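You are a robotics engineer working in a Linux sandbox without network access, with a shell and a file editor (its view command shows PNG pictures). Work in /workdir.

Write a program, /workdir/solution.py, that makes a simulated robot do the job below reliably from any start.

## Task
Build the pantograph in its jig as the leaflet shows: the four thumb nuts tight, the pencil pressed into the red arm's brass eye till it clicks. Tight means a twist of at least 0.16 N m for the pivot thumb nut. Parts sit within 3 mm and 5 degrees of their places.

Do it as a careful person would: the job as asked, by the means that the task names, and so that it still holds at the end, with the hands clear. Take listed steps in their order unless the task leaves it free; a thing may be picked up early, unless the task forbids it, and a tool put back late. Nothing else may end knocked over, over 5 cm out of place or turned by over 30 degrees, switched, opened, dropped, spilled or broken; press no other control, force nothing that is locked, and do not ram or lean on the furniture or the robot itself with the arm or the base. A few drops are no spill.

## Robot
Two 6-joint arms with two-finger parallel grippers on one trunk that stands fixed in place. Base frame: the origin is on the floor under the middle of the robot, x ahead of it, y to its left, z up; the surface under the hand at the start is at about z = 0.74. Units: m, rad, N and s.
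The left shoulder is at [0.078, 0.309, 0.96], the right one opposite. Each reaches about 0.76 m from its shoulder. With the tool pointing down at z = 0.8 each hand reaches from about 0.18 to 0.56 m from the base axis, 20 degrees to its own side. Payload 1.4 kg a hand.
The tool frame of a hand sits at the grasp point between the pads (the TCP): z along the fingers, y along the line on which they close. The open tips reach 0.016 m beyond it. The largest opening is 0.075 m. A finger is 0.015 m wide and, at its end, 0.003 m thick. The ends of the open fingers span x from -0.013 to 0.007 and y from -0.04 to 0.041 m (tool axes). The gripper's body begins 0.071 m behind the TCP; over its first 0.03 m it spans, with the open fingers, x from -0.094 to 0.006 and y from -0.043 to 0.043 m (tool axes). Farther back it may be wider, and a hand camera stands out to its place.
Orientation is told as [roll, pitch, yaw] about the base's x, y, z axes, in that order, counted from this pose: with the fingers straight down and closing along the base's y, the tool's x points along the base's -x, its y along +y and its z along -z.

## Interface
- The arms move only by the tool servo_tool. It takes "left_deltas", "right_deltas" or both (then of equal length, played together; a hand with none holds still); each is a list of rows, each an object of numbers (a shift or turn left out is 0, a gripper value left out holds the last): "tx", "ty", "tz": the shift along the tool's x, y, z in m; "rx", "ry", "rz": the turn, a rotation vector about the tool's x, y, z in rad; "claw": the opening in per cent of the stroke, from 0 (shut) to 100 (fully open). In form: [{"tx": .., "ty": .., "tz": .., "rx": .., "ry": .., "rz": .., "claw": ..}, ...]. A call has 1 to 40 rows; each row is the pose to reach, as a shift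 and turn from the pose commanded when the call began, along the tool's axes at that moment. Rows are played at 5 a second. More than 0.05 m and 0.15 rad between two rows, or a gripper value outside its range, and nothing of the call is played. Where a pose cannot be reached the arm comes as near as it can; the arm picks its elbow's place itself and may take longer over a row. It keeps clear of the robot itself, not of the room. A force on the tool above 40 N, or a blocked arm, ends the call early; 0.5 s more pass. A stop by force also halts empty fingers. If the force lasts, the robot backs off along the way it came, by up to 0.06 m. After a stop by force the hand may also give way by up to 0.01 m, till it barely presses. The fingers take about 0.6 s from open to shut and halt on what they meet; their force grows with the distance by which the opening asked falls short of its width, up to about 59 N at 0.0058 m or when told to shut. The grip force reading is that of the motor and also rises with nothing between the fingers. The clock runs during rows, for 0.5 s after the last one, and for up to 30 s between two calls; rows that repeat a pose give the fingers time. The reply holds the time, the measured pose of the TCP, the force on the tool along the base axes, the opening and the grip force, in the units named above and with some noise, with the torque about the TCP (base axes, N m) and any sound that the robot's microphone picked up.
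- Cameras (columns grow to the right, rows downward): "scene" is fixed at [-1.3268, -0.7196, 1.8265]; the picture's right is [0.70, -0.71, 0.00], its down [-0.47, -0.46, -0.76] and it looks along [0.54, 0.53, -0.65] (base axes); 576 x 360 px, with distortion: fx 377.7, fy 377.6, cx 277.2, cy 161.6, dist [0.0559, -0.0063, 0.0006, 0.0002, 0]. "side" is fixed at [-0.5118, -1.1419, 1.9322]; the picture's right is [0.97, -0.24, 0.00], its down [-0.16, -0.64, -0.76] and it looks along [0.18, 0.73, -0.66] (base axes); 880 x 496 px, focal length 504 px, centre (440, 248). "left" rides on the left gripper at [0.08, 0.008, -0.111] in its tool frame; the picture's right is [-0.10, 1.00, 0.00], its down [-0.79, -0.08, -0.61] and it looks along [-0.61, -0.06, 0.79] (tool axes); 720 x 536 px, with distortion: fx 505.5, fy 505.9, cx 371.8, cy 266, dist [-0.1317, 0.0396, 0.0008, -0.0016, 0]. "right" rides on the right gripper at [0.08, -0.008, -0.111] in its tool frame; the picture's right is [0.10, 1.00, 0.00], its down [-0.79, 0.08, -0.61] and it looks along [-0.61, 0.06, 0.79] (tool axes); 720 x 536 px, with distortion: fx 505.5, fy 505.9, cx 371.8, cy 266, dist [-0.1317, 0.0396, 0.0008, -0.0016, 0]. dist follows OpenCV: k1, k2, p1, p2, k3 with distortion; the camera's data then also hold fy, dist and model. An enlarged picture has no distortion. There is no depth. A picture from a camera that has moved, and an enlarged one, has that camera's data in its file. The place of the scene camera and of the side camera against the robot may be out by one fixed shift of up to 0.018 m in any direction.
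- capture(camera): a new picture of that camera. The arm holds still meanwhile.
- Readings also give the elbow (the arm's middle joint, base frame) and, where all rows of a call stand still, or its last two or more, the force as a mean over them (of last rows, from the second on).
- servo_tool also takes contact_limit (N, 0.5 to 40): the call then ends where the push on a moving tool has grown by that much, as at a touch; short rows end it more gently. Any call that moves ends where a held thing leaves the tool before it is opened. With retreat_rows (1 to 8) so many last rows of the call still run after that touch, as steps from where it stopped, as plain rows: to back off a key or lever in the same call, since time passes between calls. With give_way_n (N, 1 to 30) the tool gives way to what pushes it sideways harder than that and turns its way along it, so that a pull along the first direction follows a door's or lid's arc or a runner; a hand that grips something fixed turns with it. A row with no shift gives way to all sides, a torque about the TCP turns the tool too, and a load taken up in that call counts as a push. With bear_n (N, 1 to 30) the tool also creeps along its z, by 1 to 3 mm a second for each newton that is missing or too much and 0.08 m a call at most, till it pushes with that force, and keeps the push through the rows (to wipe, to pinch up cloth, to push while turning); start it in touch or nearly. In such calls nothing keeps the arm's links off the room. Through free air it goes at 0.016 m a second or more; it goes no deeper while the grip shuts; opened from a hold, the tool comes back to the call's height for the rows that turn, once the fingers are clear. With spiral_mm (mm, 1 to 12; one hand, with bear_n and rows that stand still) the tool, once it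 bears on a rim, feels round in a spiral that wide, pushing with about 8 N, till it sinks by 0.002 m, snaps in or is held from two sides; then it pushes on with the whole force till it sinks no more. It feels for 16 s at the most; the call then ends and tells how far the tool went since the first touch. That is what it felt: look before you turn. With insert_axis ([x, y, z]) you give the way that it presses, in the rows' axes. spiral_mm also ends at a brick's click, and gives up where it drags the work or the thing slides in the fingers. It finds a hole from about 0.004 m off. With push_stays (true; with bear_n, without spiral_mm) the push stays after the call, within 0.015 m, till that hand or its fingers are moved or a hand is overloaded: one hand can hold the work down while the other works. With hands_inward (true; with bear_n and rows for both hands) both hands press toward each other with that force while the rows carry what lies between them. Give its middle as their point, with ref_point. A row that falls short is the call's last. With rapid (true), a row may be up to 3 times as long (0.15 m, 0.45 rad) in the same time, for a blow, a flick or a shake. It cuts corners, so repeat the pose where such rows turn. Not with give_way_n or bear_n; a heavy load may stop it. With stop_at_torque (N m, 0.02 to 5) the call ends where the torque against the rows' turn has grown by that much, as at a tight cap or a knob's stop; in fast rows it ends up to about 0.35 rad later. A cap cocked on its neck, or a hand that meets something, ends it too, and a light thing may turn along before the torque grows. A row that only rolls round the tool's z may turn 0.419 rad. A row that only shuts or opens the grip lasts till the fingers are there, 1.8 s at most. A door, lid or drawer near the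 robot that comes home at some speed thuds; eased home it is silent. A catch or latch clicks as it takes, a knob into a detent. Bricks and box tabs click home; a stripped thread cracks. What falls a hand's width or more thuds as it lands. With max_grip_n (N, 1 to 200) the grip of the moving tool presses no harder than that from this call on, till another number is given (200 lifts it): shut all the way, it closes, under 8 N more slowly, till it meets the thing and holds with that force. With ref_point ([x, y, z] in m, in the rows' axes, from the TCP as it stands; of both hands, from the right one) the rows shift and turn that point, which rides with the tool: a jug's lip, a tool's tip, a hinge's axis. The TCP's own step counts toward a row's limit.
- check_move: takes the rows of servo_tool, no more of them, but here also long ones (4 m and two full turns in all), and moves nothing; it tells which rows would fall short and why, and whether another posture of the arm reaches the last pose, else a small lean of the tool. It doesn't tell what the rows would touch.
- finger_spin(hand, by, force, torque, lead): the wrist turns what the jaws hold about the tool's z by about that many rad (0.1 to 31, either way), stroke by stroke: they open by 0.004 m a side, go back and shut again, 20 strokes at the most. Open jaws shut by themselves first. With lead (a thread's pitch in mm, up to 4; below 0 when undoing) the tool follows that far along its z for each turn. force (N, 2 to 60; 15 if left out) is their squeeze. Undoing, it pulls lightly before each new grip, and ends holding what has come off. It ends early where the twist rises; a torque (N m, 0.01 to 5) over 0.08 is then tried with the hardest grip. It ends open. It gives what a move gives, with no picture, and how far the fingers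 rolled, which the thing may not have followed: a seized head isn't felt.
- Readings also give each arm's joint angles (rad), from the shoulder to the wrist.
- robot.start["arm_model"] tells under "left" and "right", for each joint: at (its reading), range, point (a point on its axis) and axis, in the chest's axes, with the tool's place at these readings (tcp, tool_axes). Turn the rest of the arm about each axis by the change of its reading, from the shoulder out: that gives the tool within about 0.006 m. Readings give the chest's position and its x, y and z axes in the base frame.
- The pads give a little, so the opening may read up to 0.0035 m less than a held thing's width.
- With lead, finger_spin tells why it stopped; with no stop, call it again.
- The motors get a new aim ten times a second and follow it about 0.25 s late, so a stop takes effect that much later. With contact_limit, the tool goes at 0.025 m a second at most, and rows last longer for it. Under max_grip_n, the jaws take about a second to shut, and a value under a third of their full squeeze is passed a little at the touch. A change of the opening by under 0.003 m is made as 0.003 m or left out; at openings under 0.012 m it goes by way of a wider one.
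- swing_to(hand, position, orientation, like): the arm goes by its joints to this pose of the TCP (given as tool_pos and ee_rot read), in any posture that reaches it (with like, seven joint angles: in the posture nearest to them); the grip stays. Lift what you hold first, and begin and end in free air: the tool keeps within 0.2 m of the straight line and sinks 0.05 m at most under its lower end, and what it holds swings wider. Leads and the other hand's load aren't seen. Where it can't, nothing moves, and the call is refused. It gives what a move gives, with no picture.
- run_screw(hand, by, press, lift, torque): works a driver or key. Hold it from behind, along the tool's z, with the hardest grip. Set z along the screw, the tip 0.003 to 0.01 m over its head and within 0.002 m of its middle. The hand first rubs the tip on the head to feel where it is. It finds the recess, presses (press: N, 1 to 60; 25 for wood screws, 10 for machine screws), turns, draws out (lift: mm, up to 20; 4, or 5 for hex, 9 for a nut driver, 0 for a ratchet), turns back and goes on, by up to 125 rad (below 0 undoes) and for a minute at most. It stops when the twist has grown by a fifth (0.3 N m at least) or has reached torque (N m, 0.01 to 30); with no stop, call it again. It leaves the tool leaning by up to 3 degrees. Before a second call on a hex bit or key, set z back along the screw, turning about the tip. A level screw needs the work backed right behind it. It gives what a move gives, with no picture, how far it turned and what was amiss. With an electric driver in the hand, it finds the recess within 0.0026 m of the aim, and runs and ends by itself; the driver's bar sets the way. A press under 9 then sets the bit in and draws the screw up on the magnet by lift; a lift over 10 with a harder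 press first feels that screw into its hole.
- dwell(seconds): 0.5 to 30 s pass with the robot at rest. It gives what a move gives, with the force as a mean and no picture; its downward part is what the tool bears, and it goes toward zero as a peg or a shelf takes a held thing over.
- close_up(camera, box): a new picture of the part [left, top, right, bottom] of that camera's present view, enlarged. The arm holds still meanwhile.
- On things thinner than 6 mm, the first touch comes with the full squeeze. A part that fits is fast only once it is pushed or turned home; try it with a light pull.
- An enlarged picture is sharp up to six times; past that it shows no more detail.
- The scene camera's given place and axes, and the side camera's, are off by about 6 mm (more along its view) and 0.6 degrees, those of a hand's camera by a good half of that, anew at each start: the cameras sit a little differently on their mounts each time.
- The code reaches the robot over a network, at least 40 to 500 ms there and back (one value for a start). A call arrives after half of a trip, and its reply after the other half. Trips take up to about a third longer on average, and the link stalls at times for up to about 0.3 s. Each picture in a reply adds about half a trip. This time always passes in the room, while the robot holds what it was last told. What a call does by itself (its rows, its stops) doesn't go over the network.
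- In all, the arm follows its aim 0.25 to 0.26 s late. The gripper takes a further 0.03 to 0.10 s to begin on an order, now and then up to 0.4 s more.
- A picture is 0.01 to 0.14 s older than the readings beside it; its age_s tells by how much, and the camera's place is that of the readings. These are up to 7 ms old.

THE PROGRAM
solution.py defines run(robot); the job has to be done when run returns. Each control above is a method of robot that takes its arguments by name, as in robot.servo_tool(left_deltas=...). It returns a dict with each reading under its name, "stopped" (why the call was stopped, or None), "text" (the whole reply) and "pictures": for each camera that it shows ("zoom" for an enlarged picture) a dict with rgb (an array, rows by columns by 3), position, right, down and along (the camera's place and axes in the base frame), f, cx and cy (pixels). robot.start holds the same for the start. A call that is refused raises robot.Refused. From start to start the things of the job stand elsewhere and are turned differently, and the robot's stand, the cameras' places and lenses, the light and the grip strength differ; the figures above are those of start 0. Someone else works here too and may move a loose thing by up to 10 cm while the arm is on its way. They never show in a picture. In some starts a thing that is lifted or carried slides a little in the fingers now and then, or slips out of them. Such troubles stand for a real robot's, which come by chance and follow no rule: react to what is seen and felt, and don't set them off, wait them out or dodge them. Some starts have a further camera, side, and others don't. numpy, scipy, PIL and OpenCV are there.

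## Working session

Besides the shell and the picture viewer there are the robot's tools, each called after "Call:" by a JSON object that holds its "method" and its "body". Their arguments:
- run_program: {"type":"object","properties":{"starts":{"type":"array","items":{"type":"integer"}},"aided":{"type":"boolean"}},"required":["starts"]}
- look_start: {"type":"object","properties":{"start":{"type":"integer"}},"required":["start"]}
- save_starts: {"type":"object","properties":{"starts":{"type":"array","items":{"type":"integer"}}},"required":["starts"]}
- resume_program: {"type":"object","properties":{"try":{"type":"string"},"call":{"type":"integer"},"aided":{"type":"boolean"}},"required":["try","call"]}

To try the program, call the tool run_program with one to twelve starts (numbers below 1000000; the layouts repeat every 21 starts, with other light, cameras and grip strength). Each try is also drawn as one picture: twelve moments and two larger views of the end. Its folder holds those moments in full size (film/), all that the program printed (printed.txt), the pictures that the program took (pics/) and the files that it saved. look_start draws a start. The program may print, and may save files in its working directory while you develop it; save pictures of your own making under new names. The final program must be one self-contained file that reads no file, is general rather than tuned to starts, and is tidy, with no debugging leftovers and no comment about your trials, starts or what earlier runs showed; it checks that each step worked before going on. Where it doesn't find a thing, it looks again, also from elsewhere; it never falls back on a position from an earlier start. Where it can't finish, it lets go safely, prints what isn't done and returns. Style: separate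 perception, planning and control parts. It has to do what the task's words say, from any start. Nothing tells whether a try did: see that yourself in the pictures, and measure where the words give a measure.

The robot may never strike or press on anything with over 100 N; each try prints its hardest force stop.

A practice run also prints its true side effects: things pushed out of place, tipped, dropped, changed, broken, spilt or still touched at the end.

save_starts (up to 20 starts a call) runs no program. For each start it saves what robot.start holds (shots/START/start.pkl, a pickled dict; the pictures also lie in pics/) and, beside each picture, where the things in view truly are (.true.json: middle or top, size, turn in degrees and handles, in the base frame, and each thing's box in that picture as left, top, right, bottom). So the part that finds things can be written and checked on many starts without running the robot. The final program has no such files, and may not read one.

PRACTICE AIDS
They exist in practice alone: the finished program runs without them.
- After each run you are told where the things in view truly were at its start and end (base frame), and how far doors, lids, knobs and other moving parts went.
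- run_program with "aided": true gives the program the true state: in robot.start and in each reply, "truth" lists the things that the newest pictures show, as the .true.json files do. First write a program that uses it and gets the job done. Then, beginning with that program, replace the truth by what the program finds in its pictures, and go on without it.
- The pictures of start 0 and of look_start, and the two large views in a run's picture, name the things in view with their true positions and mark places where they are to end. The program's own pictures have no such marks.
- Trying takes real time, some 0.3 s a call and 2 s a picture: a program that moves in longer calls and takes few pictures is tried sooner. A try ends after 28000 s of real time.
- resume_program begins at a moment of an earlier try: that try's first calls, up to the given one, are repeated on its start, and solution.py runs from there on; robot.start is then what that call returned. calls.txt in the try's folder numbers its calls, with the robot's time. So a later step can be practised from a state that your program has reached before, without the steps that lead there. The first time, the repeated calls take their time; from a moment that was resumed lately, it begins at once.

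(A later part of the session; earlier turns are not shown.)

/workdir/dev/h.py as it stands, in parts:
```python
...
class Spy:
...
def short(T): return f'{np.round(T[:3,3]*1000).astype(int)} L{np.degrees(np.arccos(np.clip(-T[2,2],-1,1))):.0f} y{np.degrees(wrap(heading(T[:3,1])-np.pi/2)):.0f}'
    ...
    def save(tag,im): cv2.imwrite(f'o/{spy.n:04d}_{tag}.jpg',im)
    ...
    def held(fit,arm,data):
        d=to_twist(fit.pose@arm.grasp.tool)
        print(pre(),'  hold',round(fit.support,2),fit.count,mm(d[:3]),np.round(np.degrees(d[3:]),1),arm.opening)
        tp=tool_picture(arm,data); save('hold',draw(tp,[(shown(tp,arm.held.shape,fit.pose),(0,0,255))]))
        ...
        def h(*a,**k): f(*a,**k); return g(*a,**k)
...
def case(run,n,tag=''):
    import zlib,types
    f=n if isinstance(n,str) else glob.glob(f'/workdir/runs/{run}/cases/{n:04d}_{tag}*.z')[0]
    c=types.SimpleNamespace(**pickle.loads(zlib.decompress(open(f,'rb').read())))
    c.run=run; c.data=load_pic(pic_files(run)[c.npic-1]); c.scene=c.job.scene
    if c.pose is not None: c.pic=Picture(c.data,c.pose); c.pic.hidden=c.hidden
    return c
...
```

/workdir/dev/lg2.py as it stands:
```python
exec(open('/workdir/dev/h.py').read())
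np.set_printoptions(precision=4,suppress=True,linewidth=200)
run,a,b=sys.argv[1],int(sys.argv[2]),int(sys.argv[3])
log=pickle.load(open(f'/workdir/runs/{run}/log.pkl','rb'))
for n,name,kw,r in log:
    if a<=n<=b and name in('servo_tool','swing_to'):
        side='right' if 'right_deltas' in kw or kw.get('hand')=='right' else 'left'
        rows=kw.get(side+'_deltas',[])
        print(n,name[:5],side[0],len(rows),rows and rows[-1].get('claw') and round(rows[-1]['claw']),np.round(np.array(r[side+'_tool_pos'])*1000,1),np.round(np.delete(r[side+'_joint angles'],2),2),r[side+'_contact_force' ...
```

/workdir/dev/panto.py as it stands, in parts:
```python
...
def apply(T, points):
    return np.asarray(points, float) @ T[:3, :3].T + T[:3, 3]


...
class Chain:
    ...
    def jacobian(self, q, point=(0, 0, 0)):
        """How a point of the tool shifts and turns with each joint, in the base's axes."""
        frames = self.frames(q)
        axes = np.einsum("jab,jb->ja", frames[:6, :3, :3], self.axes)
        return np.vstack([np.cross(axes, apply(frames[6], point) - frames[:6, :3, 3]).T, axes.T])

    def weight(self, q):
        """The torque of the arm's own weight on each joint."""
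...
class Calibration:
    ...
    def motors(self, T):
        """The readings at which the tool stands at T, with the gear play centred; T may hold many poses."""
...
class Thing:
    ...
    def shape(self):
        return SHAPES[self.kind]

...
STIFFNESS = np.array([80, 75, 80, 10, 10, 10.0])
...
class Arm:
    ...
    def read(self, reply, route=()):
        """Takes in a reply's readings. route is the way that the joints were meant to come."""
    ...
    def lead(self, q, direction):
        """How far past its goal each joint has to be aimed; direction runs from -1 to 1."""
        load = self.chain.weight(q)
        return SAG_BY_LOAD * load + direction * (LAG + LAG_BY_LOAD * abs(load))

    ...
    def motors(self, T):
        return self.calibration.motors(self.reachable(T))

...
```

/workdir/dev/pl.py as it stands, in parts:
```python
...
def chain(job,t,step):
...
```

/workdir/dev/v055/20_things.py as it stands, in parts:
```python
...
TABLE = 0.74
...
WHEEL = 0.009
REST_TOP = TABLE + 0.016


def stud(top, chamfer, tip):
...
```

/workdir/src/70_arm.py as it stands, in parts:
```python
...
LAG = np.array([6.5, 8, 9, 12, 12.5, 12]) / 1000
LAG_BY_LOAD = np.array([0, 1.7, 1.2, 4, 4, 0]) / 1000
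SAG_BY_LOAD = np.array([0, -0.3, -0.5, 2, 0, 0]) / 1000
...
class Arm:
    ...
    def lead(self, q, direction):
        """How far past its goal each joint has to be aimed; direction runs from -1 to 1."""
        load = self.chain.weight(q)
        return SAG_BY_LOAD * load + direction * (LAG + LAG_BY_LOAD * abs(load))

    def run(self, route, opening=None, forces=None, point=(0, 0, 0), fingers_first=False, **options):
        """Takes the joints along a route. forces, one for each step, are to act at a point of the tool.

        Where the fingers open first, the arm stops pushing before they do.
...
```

Call:
{"method": "resume_program", "body": {"try": "051_start86", "call": 143}}

```text
start 86: the program ran to its end; ended at 460 s after 114 calls; force stops 0; side effects: none; picture: runs/056_start86/film.png
truly, at the start (base frame, m): pivot post middle [0.759, -0.074, 0.767], turned -139.0 degrees; tracer post middle [0.423, -0.196, 0.749], turned 96.0 degrees; pivot post middle [0.65, -0.066, 0.767], turned -115.0 degrees; pivot post middle [0.592, -0.122, 0.767], turned 155.0 degrees; anchor block middle [0.4, -0.285, 0.763], turned -13.0 degrees; anchor arm middle [0.466, 0.417, 0.759], turned 156.0 degrees; link arm middle [0.482, 0.453, 0.759], turned 156.0 degrees; pencil arm middle [0.498, 0.49, 0.759], turned 156.0 degrees; link arm middle [0.514, 0.527, 0.759], turned 156.0 degrees; pivot thumb nut middle [0.335, 0.046, 0.747], turned -175.0 degrees; pivot thumb nut middle [0.676, -0.265, 0.747], turned -5.0 degrees; pivot thumb nut middle [0.351, -0.163, 0.747], turned 162.0 degrees; pivot thumb nut middle [0.341, -0.045, 0.747], turned -148.0 degrees; pantograph pencil middle [0.494, -0.315, 0.783], turned -65.0 degrees; pencil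 stand middle [0.494, -0.315, 0.762], turned -65.0 degrees
truly, at the end (base frame, m): pivot post middle [0.789, -0.042, 0.749], turned 180.0 degrees; tracer post middle [0.423, -0.196, 0.749], turned 96.0 degrees; pivot post middle [0.5, 0.22, 0.771], turned -90.0 degrees; pivot post middle [0.607, 0.13, 0.771], turned 180.0 degrees; anchor block middle [0.387, -0.282, 0.763], turned -13.0 degrees; anchor arm middle [0.466, 0.417, 0.759], turned 156.0 degrees; link arm middle [0.482, 0.453, 0.759], turned 156.0 degrees; pencil arm middle [0.498, 0.49, 0.759], turned 156.0 degrees; link arm middle [0.514, 0.527, 0.759], turned 156.0 degrees; pivot thumb nut middle [0.335, 0.046, 0.747], turned -175.0 degrees; pivot thumb nut middle [0.676, -0.265, 0.747], turned -5.0 degrees; pivot thumb nut middle [0.351, -0.163, 0.747], turned 162.0 degrees; pivot thumb nut middle [0.341, -0.045, 0.747], turned -148.0 degrees; pantograph pencil middle [0.494, -0.315, 0.783], turned -65.0 degrees; arm rest middle [0.49, 0.472, 0.748], turned -114.0 degrees; pencil stand middle [0.494, -0.315, 0.762], turned -65.0 degrees
                                                                                                                                                                                                                                                                                                                                                                                                                                                                                                                                                                                                                                                                                                                                                                                                                                                                                                                                                                                                                                                                                                                                                                                                                                                                                                                      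                                                                                                                                                                                                                                                                                                                                                                                                                                                                                                                                                                                                                                                                                                                                                                                                                                                                                                                                                                                                                          RESULT 460s {'left': 1, 'right': 3} undone ['right', 'anchor', 'tracer', 'yellow arm', 'lower link', 'red arm', 'upper link', 'far nut', 'left nut', 'right nut', 'tracer nut', 'pencil', 'far joint', 'left joint', 'right joint', 'tracer joint']
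```

```bash
cd /workdir; grep -a -v RESULT runs/056_start86/printed.txt | cut -c1-200; ls runs/056_start86/o; python - <<'E'
from PIL import Image
import glob
fs=sorted(glob.glob('runs/056_start86/o/*touch*')+glob.glob('runs/056_start86/o/*after*')+glob.glob('runs/056_start86/o/*meas*'))[:9]
print(fs)
ims=[Image.open(f).resize((540,402)) for f in fs]
M=Image.new('RGB',(3*540,3*402))
for i,im in enumerate(ims): M.paste(im,((i%3)*540,(i//3)*402))
M.save('m1.png')
E
```

```text
[ck 143 call 143 t=0]
[143 0s] STEP right
[148 287s]  pick anchor block 0.77 right RELAY 0.0 0.006  [ 364 -278  788] L1 y-20 -> [ 364 -278  788] L1 y-20 
[151 297s]   nofix
[152 297s]   measure anchor block 0.85 108 [ 0.3  0.3 -3.6] [ 366.6 -279.   736.3] yaw 71 tilt 1.0
[157 304s]  drag pivot post 0.7 right [ 721 -123  826] L66 y111 -> [ 661 -153  836] L47 y108 
[159 315s]   nofix
[160 315s]   measure pivot post 0.96 54 [ 6.1  2.1 -3.7] [ 749.7 -108.2  736.2] yaw 34 tilt 0.9
  touch at [-5.2 -2.4  6.7] [ 0.3  1.4  0.8 -0.   1.4 -1.6]
[176 338s]   nofix
[177 338s]   hold 0.93 112 [0.1 0.2 0.4] [-0.1 -0.2 -0.3] 0.0048
[178 340s]   work [   7.3 -413.7    0.1] tilt 1.1 [0.3, -0.2, 4.6] 
[183 347s]  inspect: not seen pivot post [ 677.4 -143.   755.2] False
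[183 347s]  pick anchor block 0.77 right RELAY 0.0 0.006  [ 364 -278  785] L1 y-19 -> [ 364 -278  785] L1 y-19 
[186 354s]   nofix
[187 354s]   measure anchor block 0.84 105 [-0.2 -0.6 -0.9] [ 365.2 -279.   736.2] yaw 71 tilt 1.0
[193 361s]   nofix
[194 361s]   hold 0.88 112 [-0.2  0.2  0.4] [-0.1 -0.3 -0.2] 0.0048
[195 364s]   work [   7.1 -413.8   -0.5] tilt 1.0 [1.4, 0.8, 5.5] 
right: the pivot post is out of reach
[197 367s] REGROUP [('right', None, 0.0178)]
[ck 198 call 198 t=369]
[198 369s] STEP right
[207 380s]   occupant None
[210 386s]  pick anchor block 0.77 right RELAY 0.3 0.006  [ 365 -282  784] L1 y71 -> [ 365 -282  784] L1 y71 
[213 393s]   nofix
[214 393s]   measure anchor block 0.92 107 [-2.4  0.6 -1.2] [ 362.9 -277.9  735.3] yaw 71 tilt 0.1
[221 402s]   nofix
[222 402s]   hold 0.94 111 [-1.1  0.2  0. ] [-0.2 -0.2  0. ] 0.0049
[223 404s]   work [   0.5 -411.    -0.4] tilt 1.1 [-0.7, 1.7, 4.8] 
right: the pivot post is out of reach
[225 408s] REGROUP [('right', None, 0.0179)]
[ck 226 call 226 t=410]
[226 410s] STEP right
[235 420s]   occupant None
[238 427s]  pick anchor block 0.77 right RELAY 0.6 0.006  [ 360 -273  785] L1 y-109 -> [ 360 -273  785] L1 y-109 
[241 437s]   nofix
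[242 437s]   measure anchor block 0.9 104 [ 0.6 -3.7 -2. ] [ 359.5 -278.7  734.6] yaw 71 tilt 0.4
[249 445s]   nofix
[250 445s]   hold 0.9 112 [0.9 0.3 0.2] [-0.1  0.1 -1. ] 0.0048
[251 448s]   work [  -3.8 -414.2   -0.9] tilt 1.0 [-1.1, -2.3, 6.2] 
right: the pivot post is out of reach
0152_meas.jpg
0160_meas.jpg
0171_touch.jpg
0173_after.jpg
0177_hold.jpg
0187_meas.jpg
0194_hold.jpg
0214_meas.jpg
0222_hold.jpg
0242_meas.jpg
0250_hold.jpg
['runs/056_start86/o/0152_meas.jpg', 'runs/056_start86/o/0160_meas.jpg', 'runs/056_start86/o/0171_touch.jpg', 'runs/056_start86/o/0173_after.jpg', 'runs/056_start86/o/0187_meas.jpg', 'runs/056_start86/o/0214_meas.jpg', 'runs/056_start86/o/0242_meas.jpg']
```

View /workdir/m1.png

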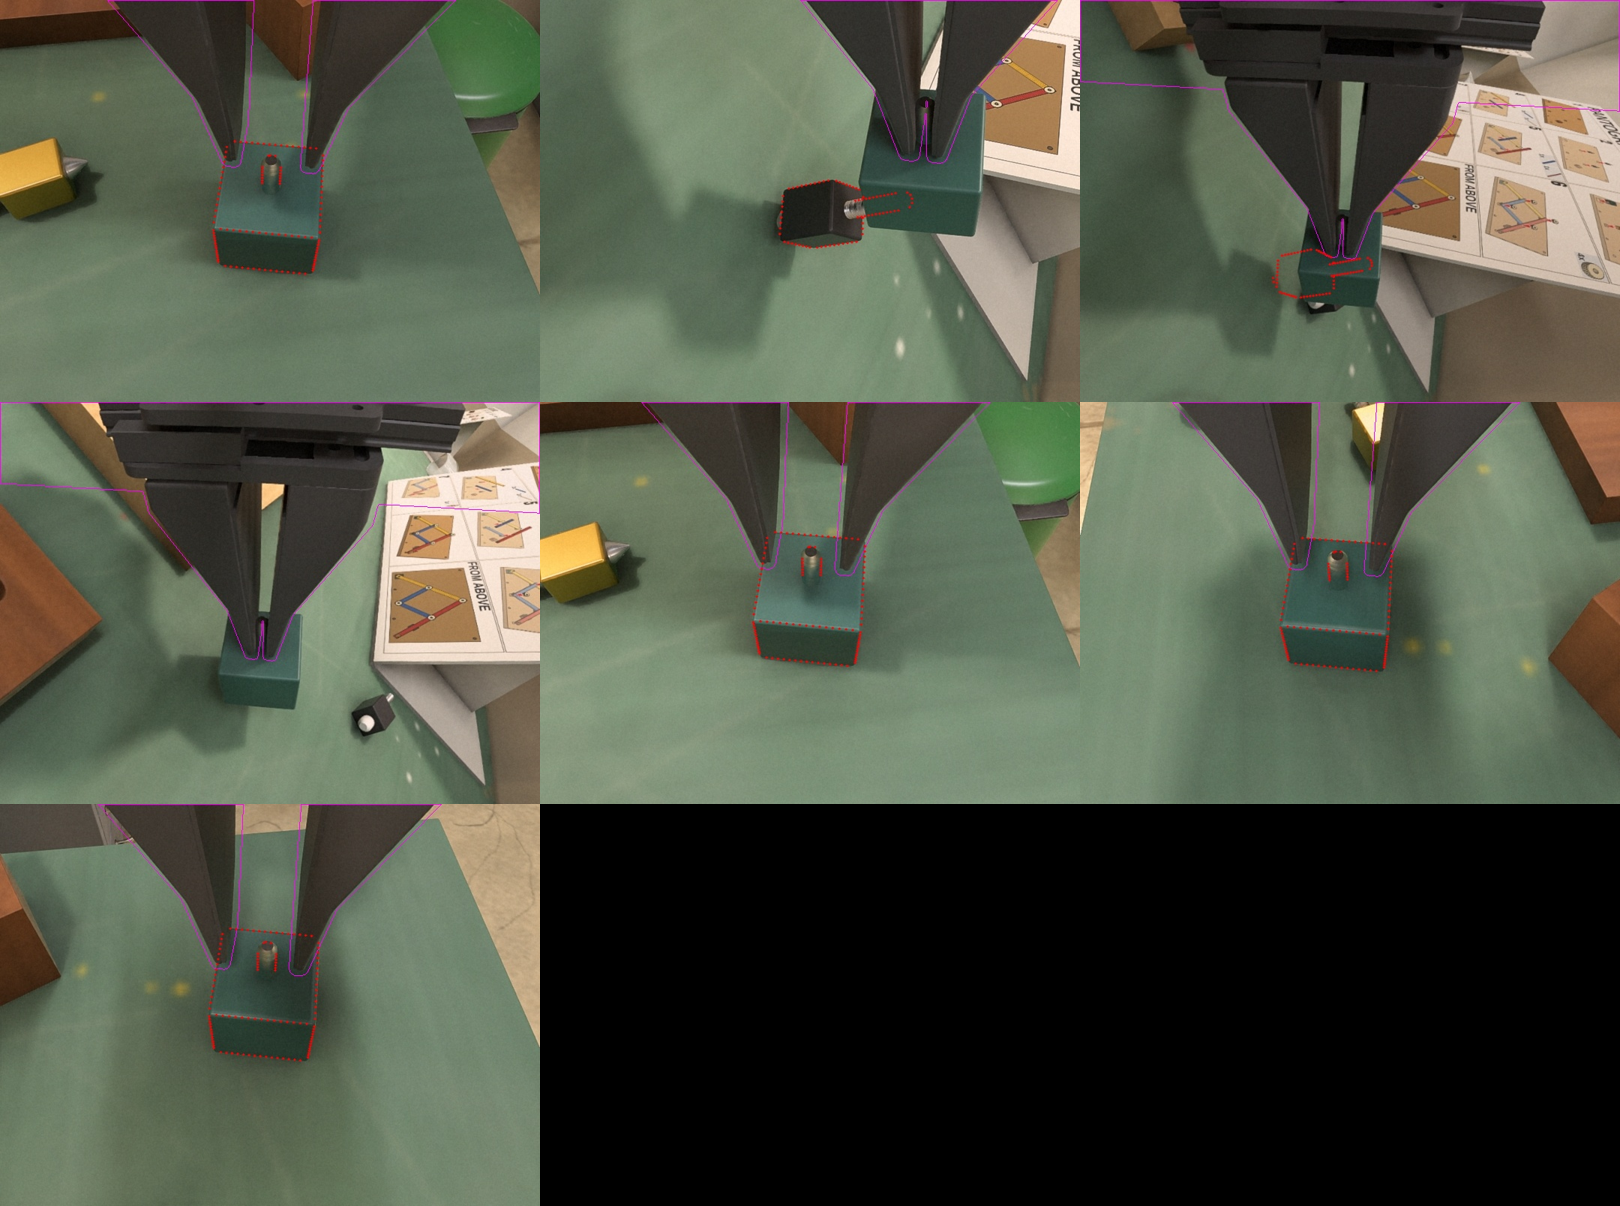

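```bash
cd /workdir; python dev/lg2.py 056_start86 150 176; python - <<'E'
exec(open('/workdir/dev/h.py').read())
np.set_printoptions(precision=4,suppress=True,linewidth=200)
c=case('056_start86',160,'measure'); arm=c.job.arms[0]
print(short(arm.pose),arm.q,arm.aim,arm.calibration.motors(arm.pose))
print(arm.hold, arm.load)
print(c.T, c.pic.pose)
print(arm.calibration.x.reshape(6,6)*1000)
E
```

```text
150 servo r 3 None [ 399.1 -284.2  813.4] [0.02 0.68 1.62 0.96 1.59 0.3 ] [1.6, 0.6, 1.3] 0.0183 
153 servo r 1 None [ 400.6 -284.7  809.3] [0.01 0.69 1.62 0.95 1.58 0.3 ] [-1.3, 0.9, 1.5] 0.0183 
154 servo r 3 None [ 403.5 -284.4  794.4] [0.   0.72 1.62 0.9  1.56 0.29] [0.6, -0.1, 1.1] 0.0183 
155 servo r 5 None [ 400.4 -284.   788.8] [0.01 0.74 1.62 0.9  1.56 0.29] [-0.9, 0.1, 1.8] 0.0183 
156 servo r 1 0.0 [ 400.5 -284.8  788.7] [0.01 0.74 1.62 0.91 1.57 0.28] [-0.8, -0.5, 3.5] 0.0048 
157 servo r 5 None [ 399.4 -283.5  828.8] [0.01 0.67 1.57 1.03 1.57 0.28] [0.2, -0.6, -4.7] 0.0048 
158 servo r 29 None [738.5 -94.6 796.1] [ 0.32  1.3   0.9  -0.01  1.42 -1.57] [-6.6, -2.5, 0.9] 0.0048 
161 servo r 6 None [748.5 -95.3 775.9] [ 0.32  1.4   0.79 -0.03  1.43 -1.57] [-7.6, -3.4, 1.2] 0.0048 
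162 servo r 1 None [747.4 -95.7 776.6] [ 0.32  1.39  0.81 -0.04  1.43 -1.58] [-4.1, -2.2, -0.5] 0.0048 
163 servo r 1 None [747.4 -95.2 778.3] [ 0.32  1.38  0.82 -0.05  1.43 -1.59] [-2.1, -0.6, -1.0] 0.0048 
164 servo r 1 None [748.7 -95.1 781.5] [ 0.32  1.38  0.83 -0.07  1.44 -1.58] [-1.0, 0.2, -1.5] 0.0048 
165 servo r 1 None [751.2 -94.  782.6] [ 0.32  1.39  0.81 -0.06  1.43 -1.58] [-2.6, -1.0, -1.9] 0.0048 
166 servo r 1 None [750.  -93.9 782.6] [ 0.32  1.38  0.82 -0.07  1.43 -1.58] [-2.3, -1.5, -1.6] 0.0048 
167 servo r 1 None [751.4 -93.3 782.4] [ 0.32  1.39  0.8  -0.06  1.43 -1.58] [-4.0, -1.0, -0.8] 0.0048 
168 servo r 1 None [750.1 -94.2 782.6] [ 0.32  1.38  0.82 -0.07  1.43 -1.58] [-1.9, -0.7, -1.0] 0.0048 
169 servo r 1 None [751.9 -94.  783. ] [ 0.32  1.4   0.8  -0.06  1.43 -1.58] [-4.1, -0.8, -0.3] 0.0048 
170 servo r 5 None [744.9 -96.5 773.7] [ 0.32  1.39  0.82 -0.02  1.43 -1.58] [0.7, -0.6, -2.9] 0.0048 
172 servo r 19 None [ 677.9 -138.6  773.3] [ 0.29  1.15  1.06  0.3   1.44 -1.6 ] [5.9, 2.3, -4.7] 0.0048 
174 servo r 5 None [ 661.9 -140.7  795.3] [ 0.29  1.09  1.05  0.45  1.44 -1.59] [-1.3, 0.0, -4.1] 0.0048 
175 servo r 27 None [ 399.7 -285.4  824.4] [0.01 0.67 1.59 1.01 1.57 0.29] [-0.3, 0.3, -1.1] 0.0048 
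[ 709 -124  820] L61 y109 [ 0.3179  1.2953  0.9059 -0.0191  1.4199 -1.5732] [ 0.3241  1.3126  0.8592 -0.0867  1.4114 -1.5942] [ 0.317   1.2957  0.9055 -0.0186  1.4223 -1.5718]
[[ 0.      1.      0.0013 -0.0023]
 [ 1.     -0.      0.      0.    ]
 [ 0.      0.0013 -1.      0.0484]
 [ 0.      0.      0.      1.    ]] [[-0.4603  0.3632 -0.8101  0.7478]
 [-0.1558 -0.9314 -0.329  -0.1059]
 [-0.874  -0.0252  0.4853  0.7964]
 [ 0.      0.      0.      1.    ]]
[[ 0.8359 -0.5489 -0.0037  0.7436]
 [ 0.5489  0.8359  0.0044 -0.1104]
 [ 0.0007 -0.0057  1.      0.7399]
 [ 0.      0.      0.      1.    ]] [[-0.4264 -0.8147  0.393   0.6498]
 [-0.2493  0.5235  0.8148 -0.2336]
 [-0.8695  0.2495 -0.4263  0.88  ]
 [ 0.      0.      0.      1.    ]]
[[  -5.534     3.6197  -14.037  -101.5401  -10.2642  -55.234 ]
 [   0.        0.3788    1.339     8.2005    4.2887    0.    ]
 [   2.3423    0.3284    0.4262    0.5501    2.4976    1.4791]
 [ -29.8992    6.1437    3.8793   -0.7735  -12.5237 -106.5815]
 [   0.6435    2.5362   -1.7537    2.8847    5.6996    1.5849]
 [  -0.1245    0.0596   -0.0953    0.0138    0.0727    0.0451]]
```

```bash
cd /workdir; cat > dev/wt.py <<'E'
exec(open('/workdir/dev/h.py').read())
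import zlib,re
np.set_printoptions(precision=3,suppress=True,linewidth=200)
rows={}
for run in sorted(glob.glob('/workdir/runs/05[016]_start*')):
    for f in sorted(glob.glob(run+'/cases/*_held.z')):
        d=pickle.loads(zlib.decompress(open(f,'rb').read())); arm=d['arm']
        J=arm.chain.jacobian(arm.q,apply(arm.hold,arm.held.shape.middle))[2]
        e=(arm.q-arm.aim+arm.lead(arm.q,0))*STIFFNESS
        rows.setdefault(arm.held.kind,[]).append((J[3],e[3],J[2],e[2],J[1],e[1]))
for k,v in rows.items():
    v=np.array(v); print(k,len(v),'mean',v.mean(0),'F3',-(v[:,0]@v[:,1])/(v[:,0]@v[:,0]),'F2',-(v[:,2]@v[:,3])/(v[:,2]@v[:,2]),'F1',-(v[:,4]@v[:,5])/(v[:,4]@v[:,4]))
print(np.array(rows['anchor block'])[:,:2].T)
E
timeout 500 python dev/wt.py
```

```text
pivot post 189 mean [-0.111  0.142 -0.323 -0.589 -0.5   -0.266] F3 1.2460869886822108 F2 -1.969334596333867 F1 -0.4499170275550411
anchor block 57 mean [-0.043  0.21  -0.266 -0.105 -0.45   0.417] F3 2.8717967565268 F2 -0.10767176775880057 F1 0.9037487454060879
tracer post 81 mean [-0.086  0.184 -0.269 -0.465 -0.405 -0.356] F3 1.6550910937057475 F2 -1.6558263460442382 F1 -0.9894970198302643
anchor arm 53 mean [-0.039  0.145 -0.27  -0.331 -0.446 -1.579] F3 2.513646113576261 F2 -1.272241297664581 F1 -3.5538778101087596
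link arm 137 mean [-0.058  0.123 -0.279 -0.541 -0.425 -1.585] F3 1.3353024207132096 F2 -1.8674071818262152 F1 -3.6859485267698067
pencil arm 65 mean [-0.014  0.149 -0.257 -0.969 -0.466 -0.911] F3 1.471402117916546 F2 -3.604030779909848 F1 -1.933935880551386
thumb nut 310 mean [-0.054  0.072 -0.294 -0.022 -0.488 -0.548] F3 0.666473248026893 F2 0.07962639374102827 F1 -1.2661458439968771
pencil 39 mean [ 0.019  0.043 -0.219  0.17  -0.345 -0.031] F3 -0.36738721080936476 F2 1.0257083931909077 F1 -0.3333774011221098
[[-0.026 -0.035  0.046  0.029 -0.112 -0.127 -0.144 -0.165 -0.021 -0.039  0.05   0.025  0.109  0.075 -0.141 -0.156  0.041  0.024  0.038  0.008  0.046  0.022  0.047  0.025 -0.152 -0.168 -0.085 -0.102
  -0.072 -0.031 -0.056 -0.072 -0.101 -0.063  0.018  0.013 -0.161 -0.178 -0.054 -0.067 -0.032 -0.13  -0.138 -0.11  -0.054 -0.076  0.05   0.027 -0.096 -0.117 -0.078 -0.092 -0.099  0.073  0.074  0.047
   0.023]
 [ 0.2    0.215 -0.016  0.115  0.367  0.508  0.461  0.543  0.095  0.229  0.037  0.12  -0.103 -0.028  0.441  0.499 -0.032  0.028  0.033  0.064  0.115  0.093  0.039  0.087  0.561  0.635  0.319  0.619
   0.096  0.33   0.327  0.169  0.412 -0.101 -0.027  0.062  0.558  0.666  0.259  0.337 -0.036  0.472  0.547  0.028  0.187  0.304  0.077  0.096  0.211  0.372 -0.113 -0.061  0.35  -0.031  0.017  0.097
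   0.132]]
```

```bash
cd /workdir; python - <<'E'
import sys; sys.path.insert(0,'/workdir/dev'); from ed import *
sub('70_arm.py','''        load = self.chain.weight(q)
        return SAG_BY_LOAD * load + direction * (LAG + LAG_BY_LOAD * abs(load))
''','''        load = self.chain.weight(q)
        lead = SAG_BY_LOAD * load + direction * (LAG + LAG_BY_LOAD * abs(load))
        if self.held and self.held.kind == "anchor block":
            lead += self.chain.jacobian(q, apply(self.hold, self.held.shape.middle))[2] * ANCHOR_WEIGHT / STIFFNESS
        return lead
''')
sub('20_things.py','REST_TOP = TABLE + 0.016\n','REST_TOP = TABLE + 0.016\nANCHOR_WEIGHT = 2.3\n')
E
python dev/build.py
```

```text
(no output)
```

Call:
{"method": "resume_program", "body": {"try": "051_start86", "call": 143}}

```text
start 86: the program ran to its end; ended at 509 s after 112 calls; force stops 0; side effects: none; picture: runs/057_start86/film.png
truly, at the start (base frame, m): pivot post middle [0.759, -0.074, 0.767], turned -139.0 degrees; tracer post middle [0.423, -0.196, 0.749], turned 96.0 degrees; pivot post middle [0.65, -0.066, 0.767], turned -115.0 degrees; pivot post middle [0.592, -0.122, 0.767], turned 155.0 degrees; anchor block middle [0.4, -0.285, 0.763], turned -13.0 degrees; anchor arm middle [0.466, 0.417, 0.759], turned 156.0 degrees; link arm middle [0.482, 0.453, 0.759], turned 156.0 degrees; pencil arm middle [0.498, 0.49, 0.759], turned 156.0 degrees; link arm middle [0.514, 0.527, 0.759], turned 156.0 degrees; pivot thumb nut middle [0.335, 0.046, 0.747], turned -175.0 degrees; pivot thumb nut middle [0.676, -0.265, 0.747], turned -5.0 degrees; pivot thumb nut middle [0.351, -0.163, 0.747], turned 162.0 degrees; pivot thumb nut middle [0.341, -0.045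, 0.747], turned -148.0 degrees; pantograph pencil middle [0.494, -0.315, 0.783], turned -65.0 degrees; pencil stand middle [0.494, -0.315, 0.762], turned -65.0 degrees
truly, at the end (base frame, m): pivot post middle [0.5, 0.04, 0.771], turned 0.0 degrees; tracer post middle [0.423, -0.196, 0.749], turned 96.0 degrees; pivot post middle [0.5, 0.22, 0.771], turned -90.0 degrees; pivot post middle [0.607, 0.13, 0.771], turned 180.0 degrees; anchor block middle [0.4, -0.285, 0.763], turned -13.0 degrees; anchor arm middle [0.466, 0.417, 0.759], turned 156.0 degrees; link arm middle [0.482, 0.453, 0.759], turned 156.0 degrees; pencil arm middle [0.498, 0.49, 0.759], turned 156.0 degrees; link arm middle [0.514, 0.527, 0.759], turned 156.0 degrees; pivot thumb nut middle [0.331, 0.048, 0.747], turned -174.0 degrees; pivot thumb nut middle [0.676, -0.265, 0.747], turned -5.0 degrees; pivot thumb nut middle [0.351, -0.163, 0.747], turned 162.0 degrees; pivot thumb nut middle [0.341, -0.045, 0.747], turned -148.0 degrees; pantograph pencil middle [0.494, -0.315, 0.783], turned -65.0 degrees; arm rest middle [0.49, 0.472, 0.748], turned -114.0 degrees; pencil stand middle [0.494, -0.315, 0.762], turned -65.0 degrees
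                                                                                                                                                                                                                                                                                                                                                                                                                                                                                                                                                                                                                                                                                                                                                                                                                                                                                                                                                                                                                                                                                                                                                                                                                                                                                                                                                                                                                                                                                                                                                                                                                                                                                                                                                                                                                                                                                                                                                                                                                                                                                                                                                                                                                                                                                                                                                                     RESULT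 509s {'left': 1} undone ['anchor', 'tracer', 'yellow arm', 'lower link', 'red arm', 'upper link', 'far nut', 'left nut', 'right nut', 'tracer nut', 'pencil', 'far joint', 'left joint', 'right joint', 'tracer joint']
```

```bash
cd /workdir; grep -a -v RESULT runs/057_start86/printed.txt | cut -c1-200;  python - <<'E'
from PIL import Image
import glob
fs=sorted(glob.glob('runs/057_start86/o/*touch*')+glob.glob('runs/057_start86/o/*after*'))[:6]
print(fs)
ims=[Image.open(f).resize((540,402)) for f in fs]
M=Image.new('RGB',(2*540,((len(ims)+1)//2)*402))
for i,im in enumerate(ims): M.paste(im,((i%2)*540,(i//2)*402))
M.save('m1.png')
E
```

```text
[ck 143 call 143 t=0]
[143 0s] STEP right
[148 287s]  pick anchor block 0.77 right RELAY 0.0 0.006  [ 364 -278  788] L1 y-20 -> [ 364 -278  788] L1 y-20 
[151 299s]   nofix
[152 299s]   measure anchor block 0.84 108 [ 0.6 -0.8 -3.8] [ 366.8 -280.1  736.1] yaw 70 tilt 0.7
[157 305s]  drag pivot post 0.68 right [ 720 -122  826] L66 y111 -> [ 661 -152  837] L46 y108 
[159 316s]   nofix
[160 316s]   measure pivot post 0.91 78 [ 7.5  2.7 -3.9] [ 750.7 -107.9  736. ] yaw 34 tilt 0.8
  touch at [ 7.   2.3 22.8] [ 0.3  1.4  0.8 -0.1  1.4 -1.6]
[170 334s]   nofix
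[171 334s]   hold 0.77 112 [ 2.   0.1 -0.3] [-0.3 -0.2 -0.1] 0.0048
[172 337s]   work [   8.9 -414.8    1. ] tilt 0.7 [-0.1, -0.3, 3.2] 
[177 343s]  inspect: not seen pivot post [ 678.3 -142.2  755. ] False
[177 343s]  drag pivot post 0.75 right [ 722 -125  799] L66 y111 -> [ 664 -115  796] L49 y111 lying
[179 358s]   nofix
[180 358s]   measure pivot post 0.82 78 [ 3.   1.3 -5.4] [ 729.5 -111.4  743.6] yaw -89 tilt 89.6
  touch at [6.8 2.3 9.8] [ 0.3  1.5  0.8 -0.2  1.4 -1.6]
[191 377s]  inspect: not seen pivot post [ 645.4 -117.8  743.7] False
[191 377s]  pick pivot post 0.69 right RELAY 12.5 0.008 rough [ 630 -145  756] L44 y34 -> False lying
[195 401s]   measure pivot post 0.82 60 [ 2.5  2.9 -0.8] [ 679.2 -105.8  747.6] yaw 176 tilt 89.4
[205 419s]   nofix
[206 422s]   work [ 189.3 -150.4    7.7] tilt 89.2 [-2.3, 0.0, 1.3] 
[210 430s]  pick pivot post 0.66 right RELAY 10.2 0.018  [586 -40 778] L46 y36 -> [423  59 778] L41 y54 lying
[213 437s]   measure pivot post 0.88 68 [ 1.1  0.8 -1.3] [606.5 -25.  769.2] yaw 42 tilt 92.8
[223 448s]   hold 0.7 46 [-0.2  0.3  3. ] [-0.1  8.4 -0.1] 0.0169
[224 452s]   work [ 23.9 -75.3   5.9] tilt 89.4 [-0.4, 0.8, 1.0] 
[230 468s]  pick pivot post 0.68 left final 6.6 0.006  [407  36 779] L33 y-125 -> [491  33 793] L58 y-6 lying
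[234 473s]   measure pivot post 0.73 74 [ 0.5  0.5 -1.1] [435.9  76.5 768.2] yaw 35 tilt 92.1
[242 486s]   hold 0.86 65 [-1.8 -0.5  1.2] [-0.8  2.4 -0.1] 0.0043
[245 488s]   hold 0.84 65 [-1.3 -0.6  1.5] [-1.   3.1 -0.2] 0.0043
[248 496s]   work [ 98.5 -81.7 -10. ] tilt 0.4 [-2.6, 1.9, 6.9] 
[251 499s]   seated pivot post 0.94 56 [-0.  -0.4 -0.1]
['runs/057_start86/o/0165_touch.jpg', 'runs/057_start86/o/0167_after.jpg', 'runs/057_start86/o/0185_touch.jpg', 'runs/057_start86/o/0187_after.jpg']
```

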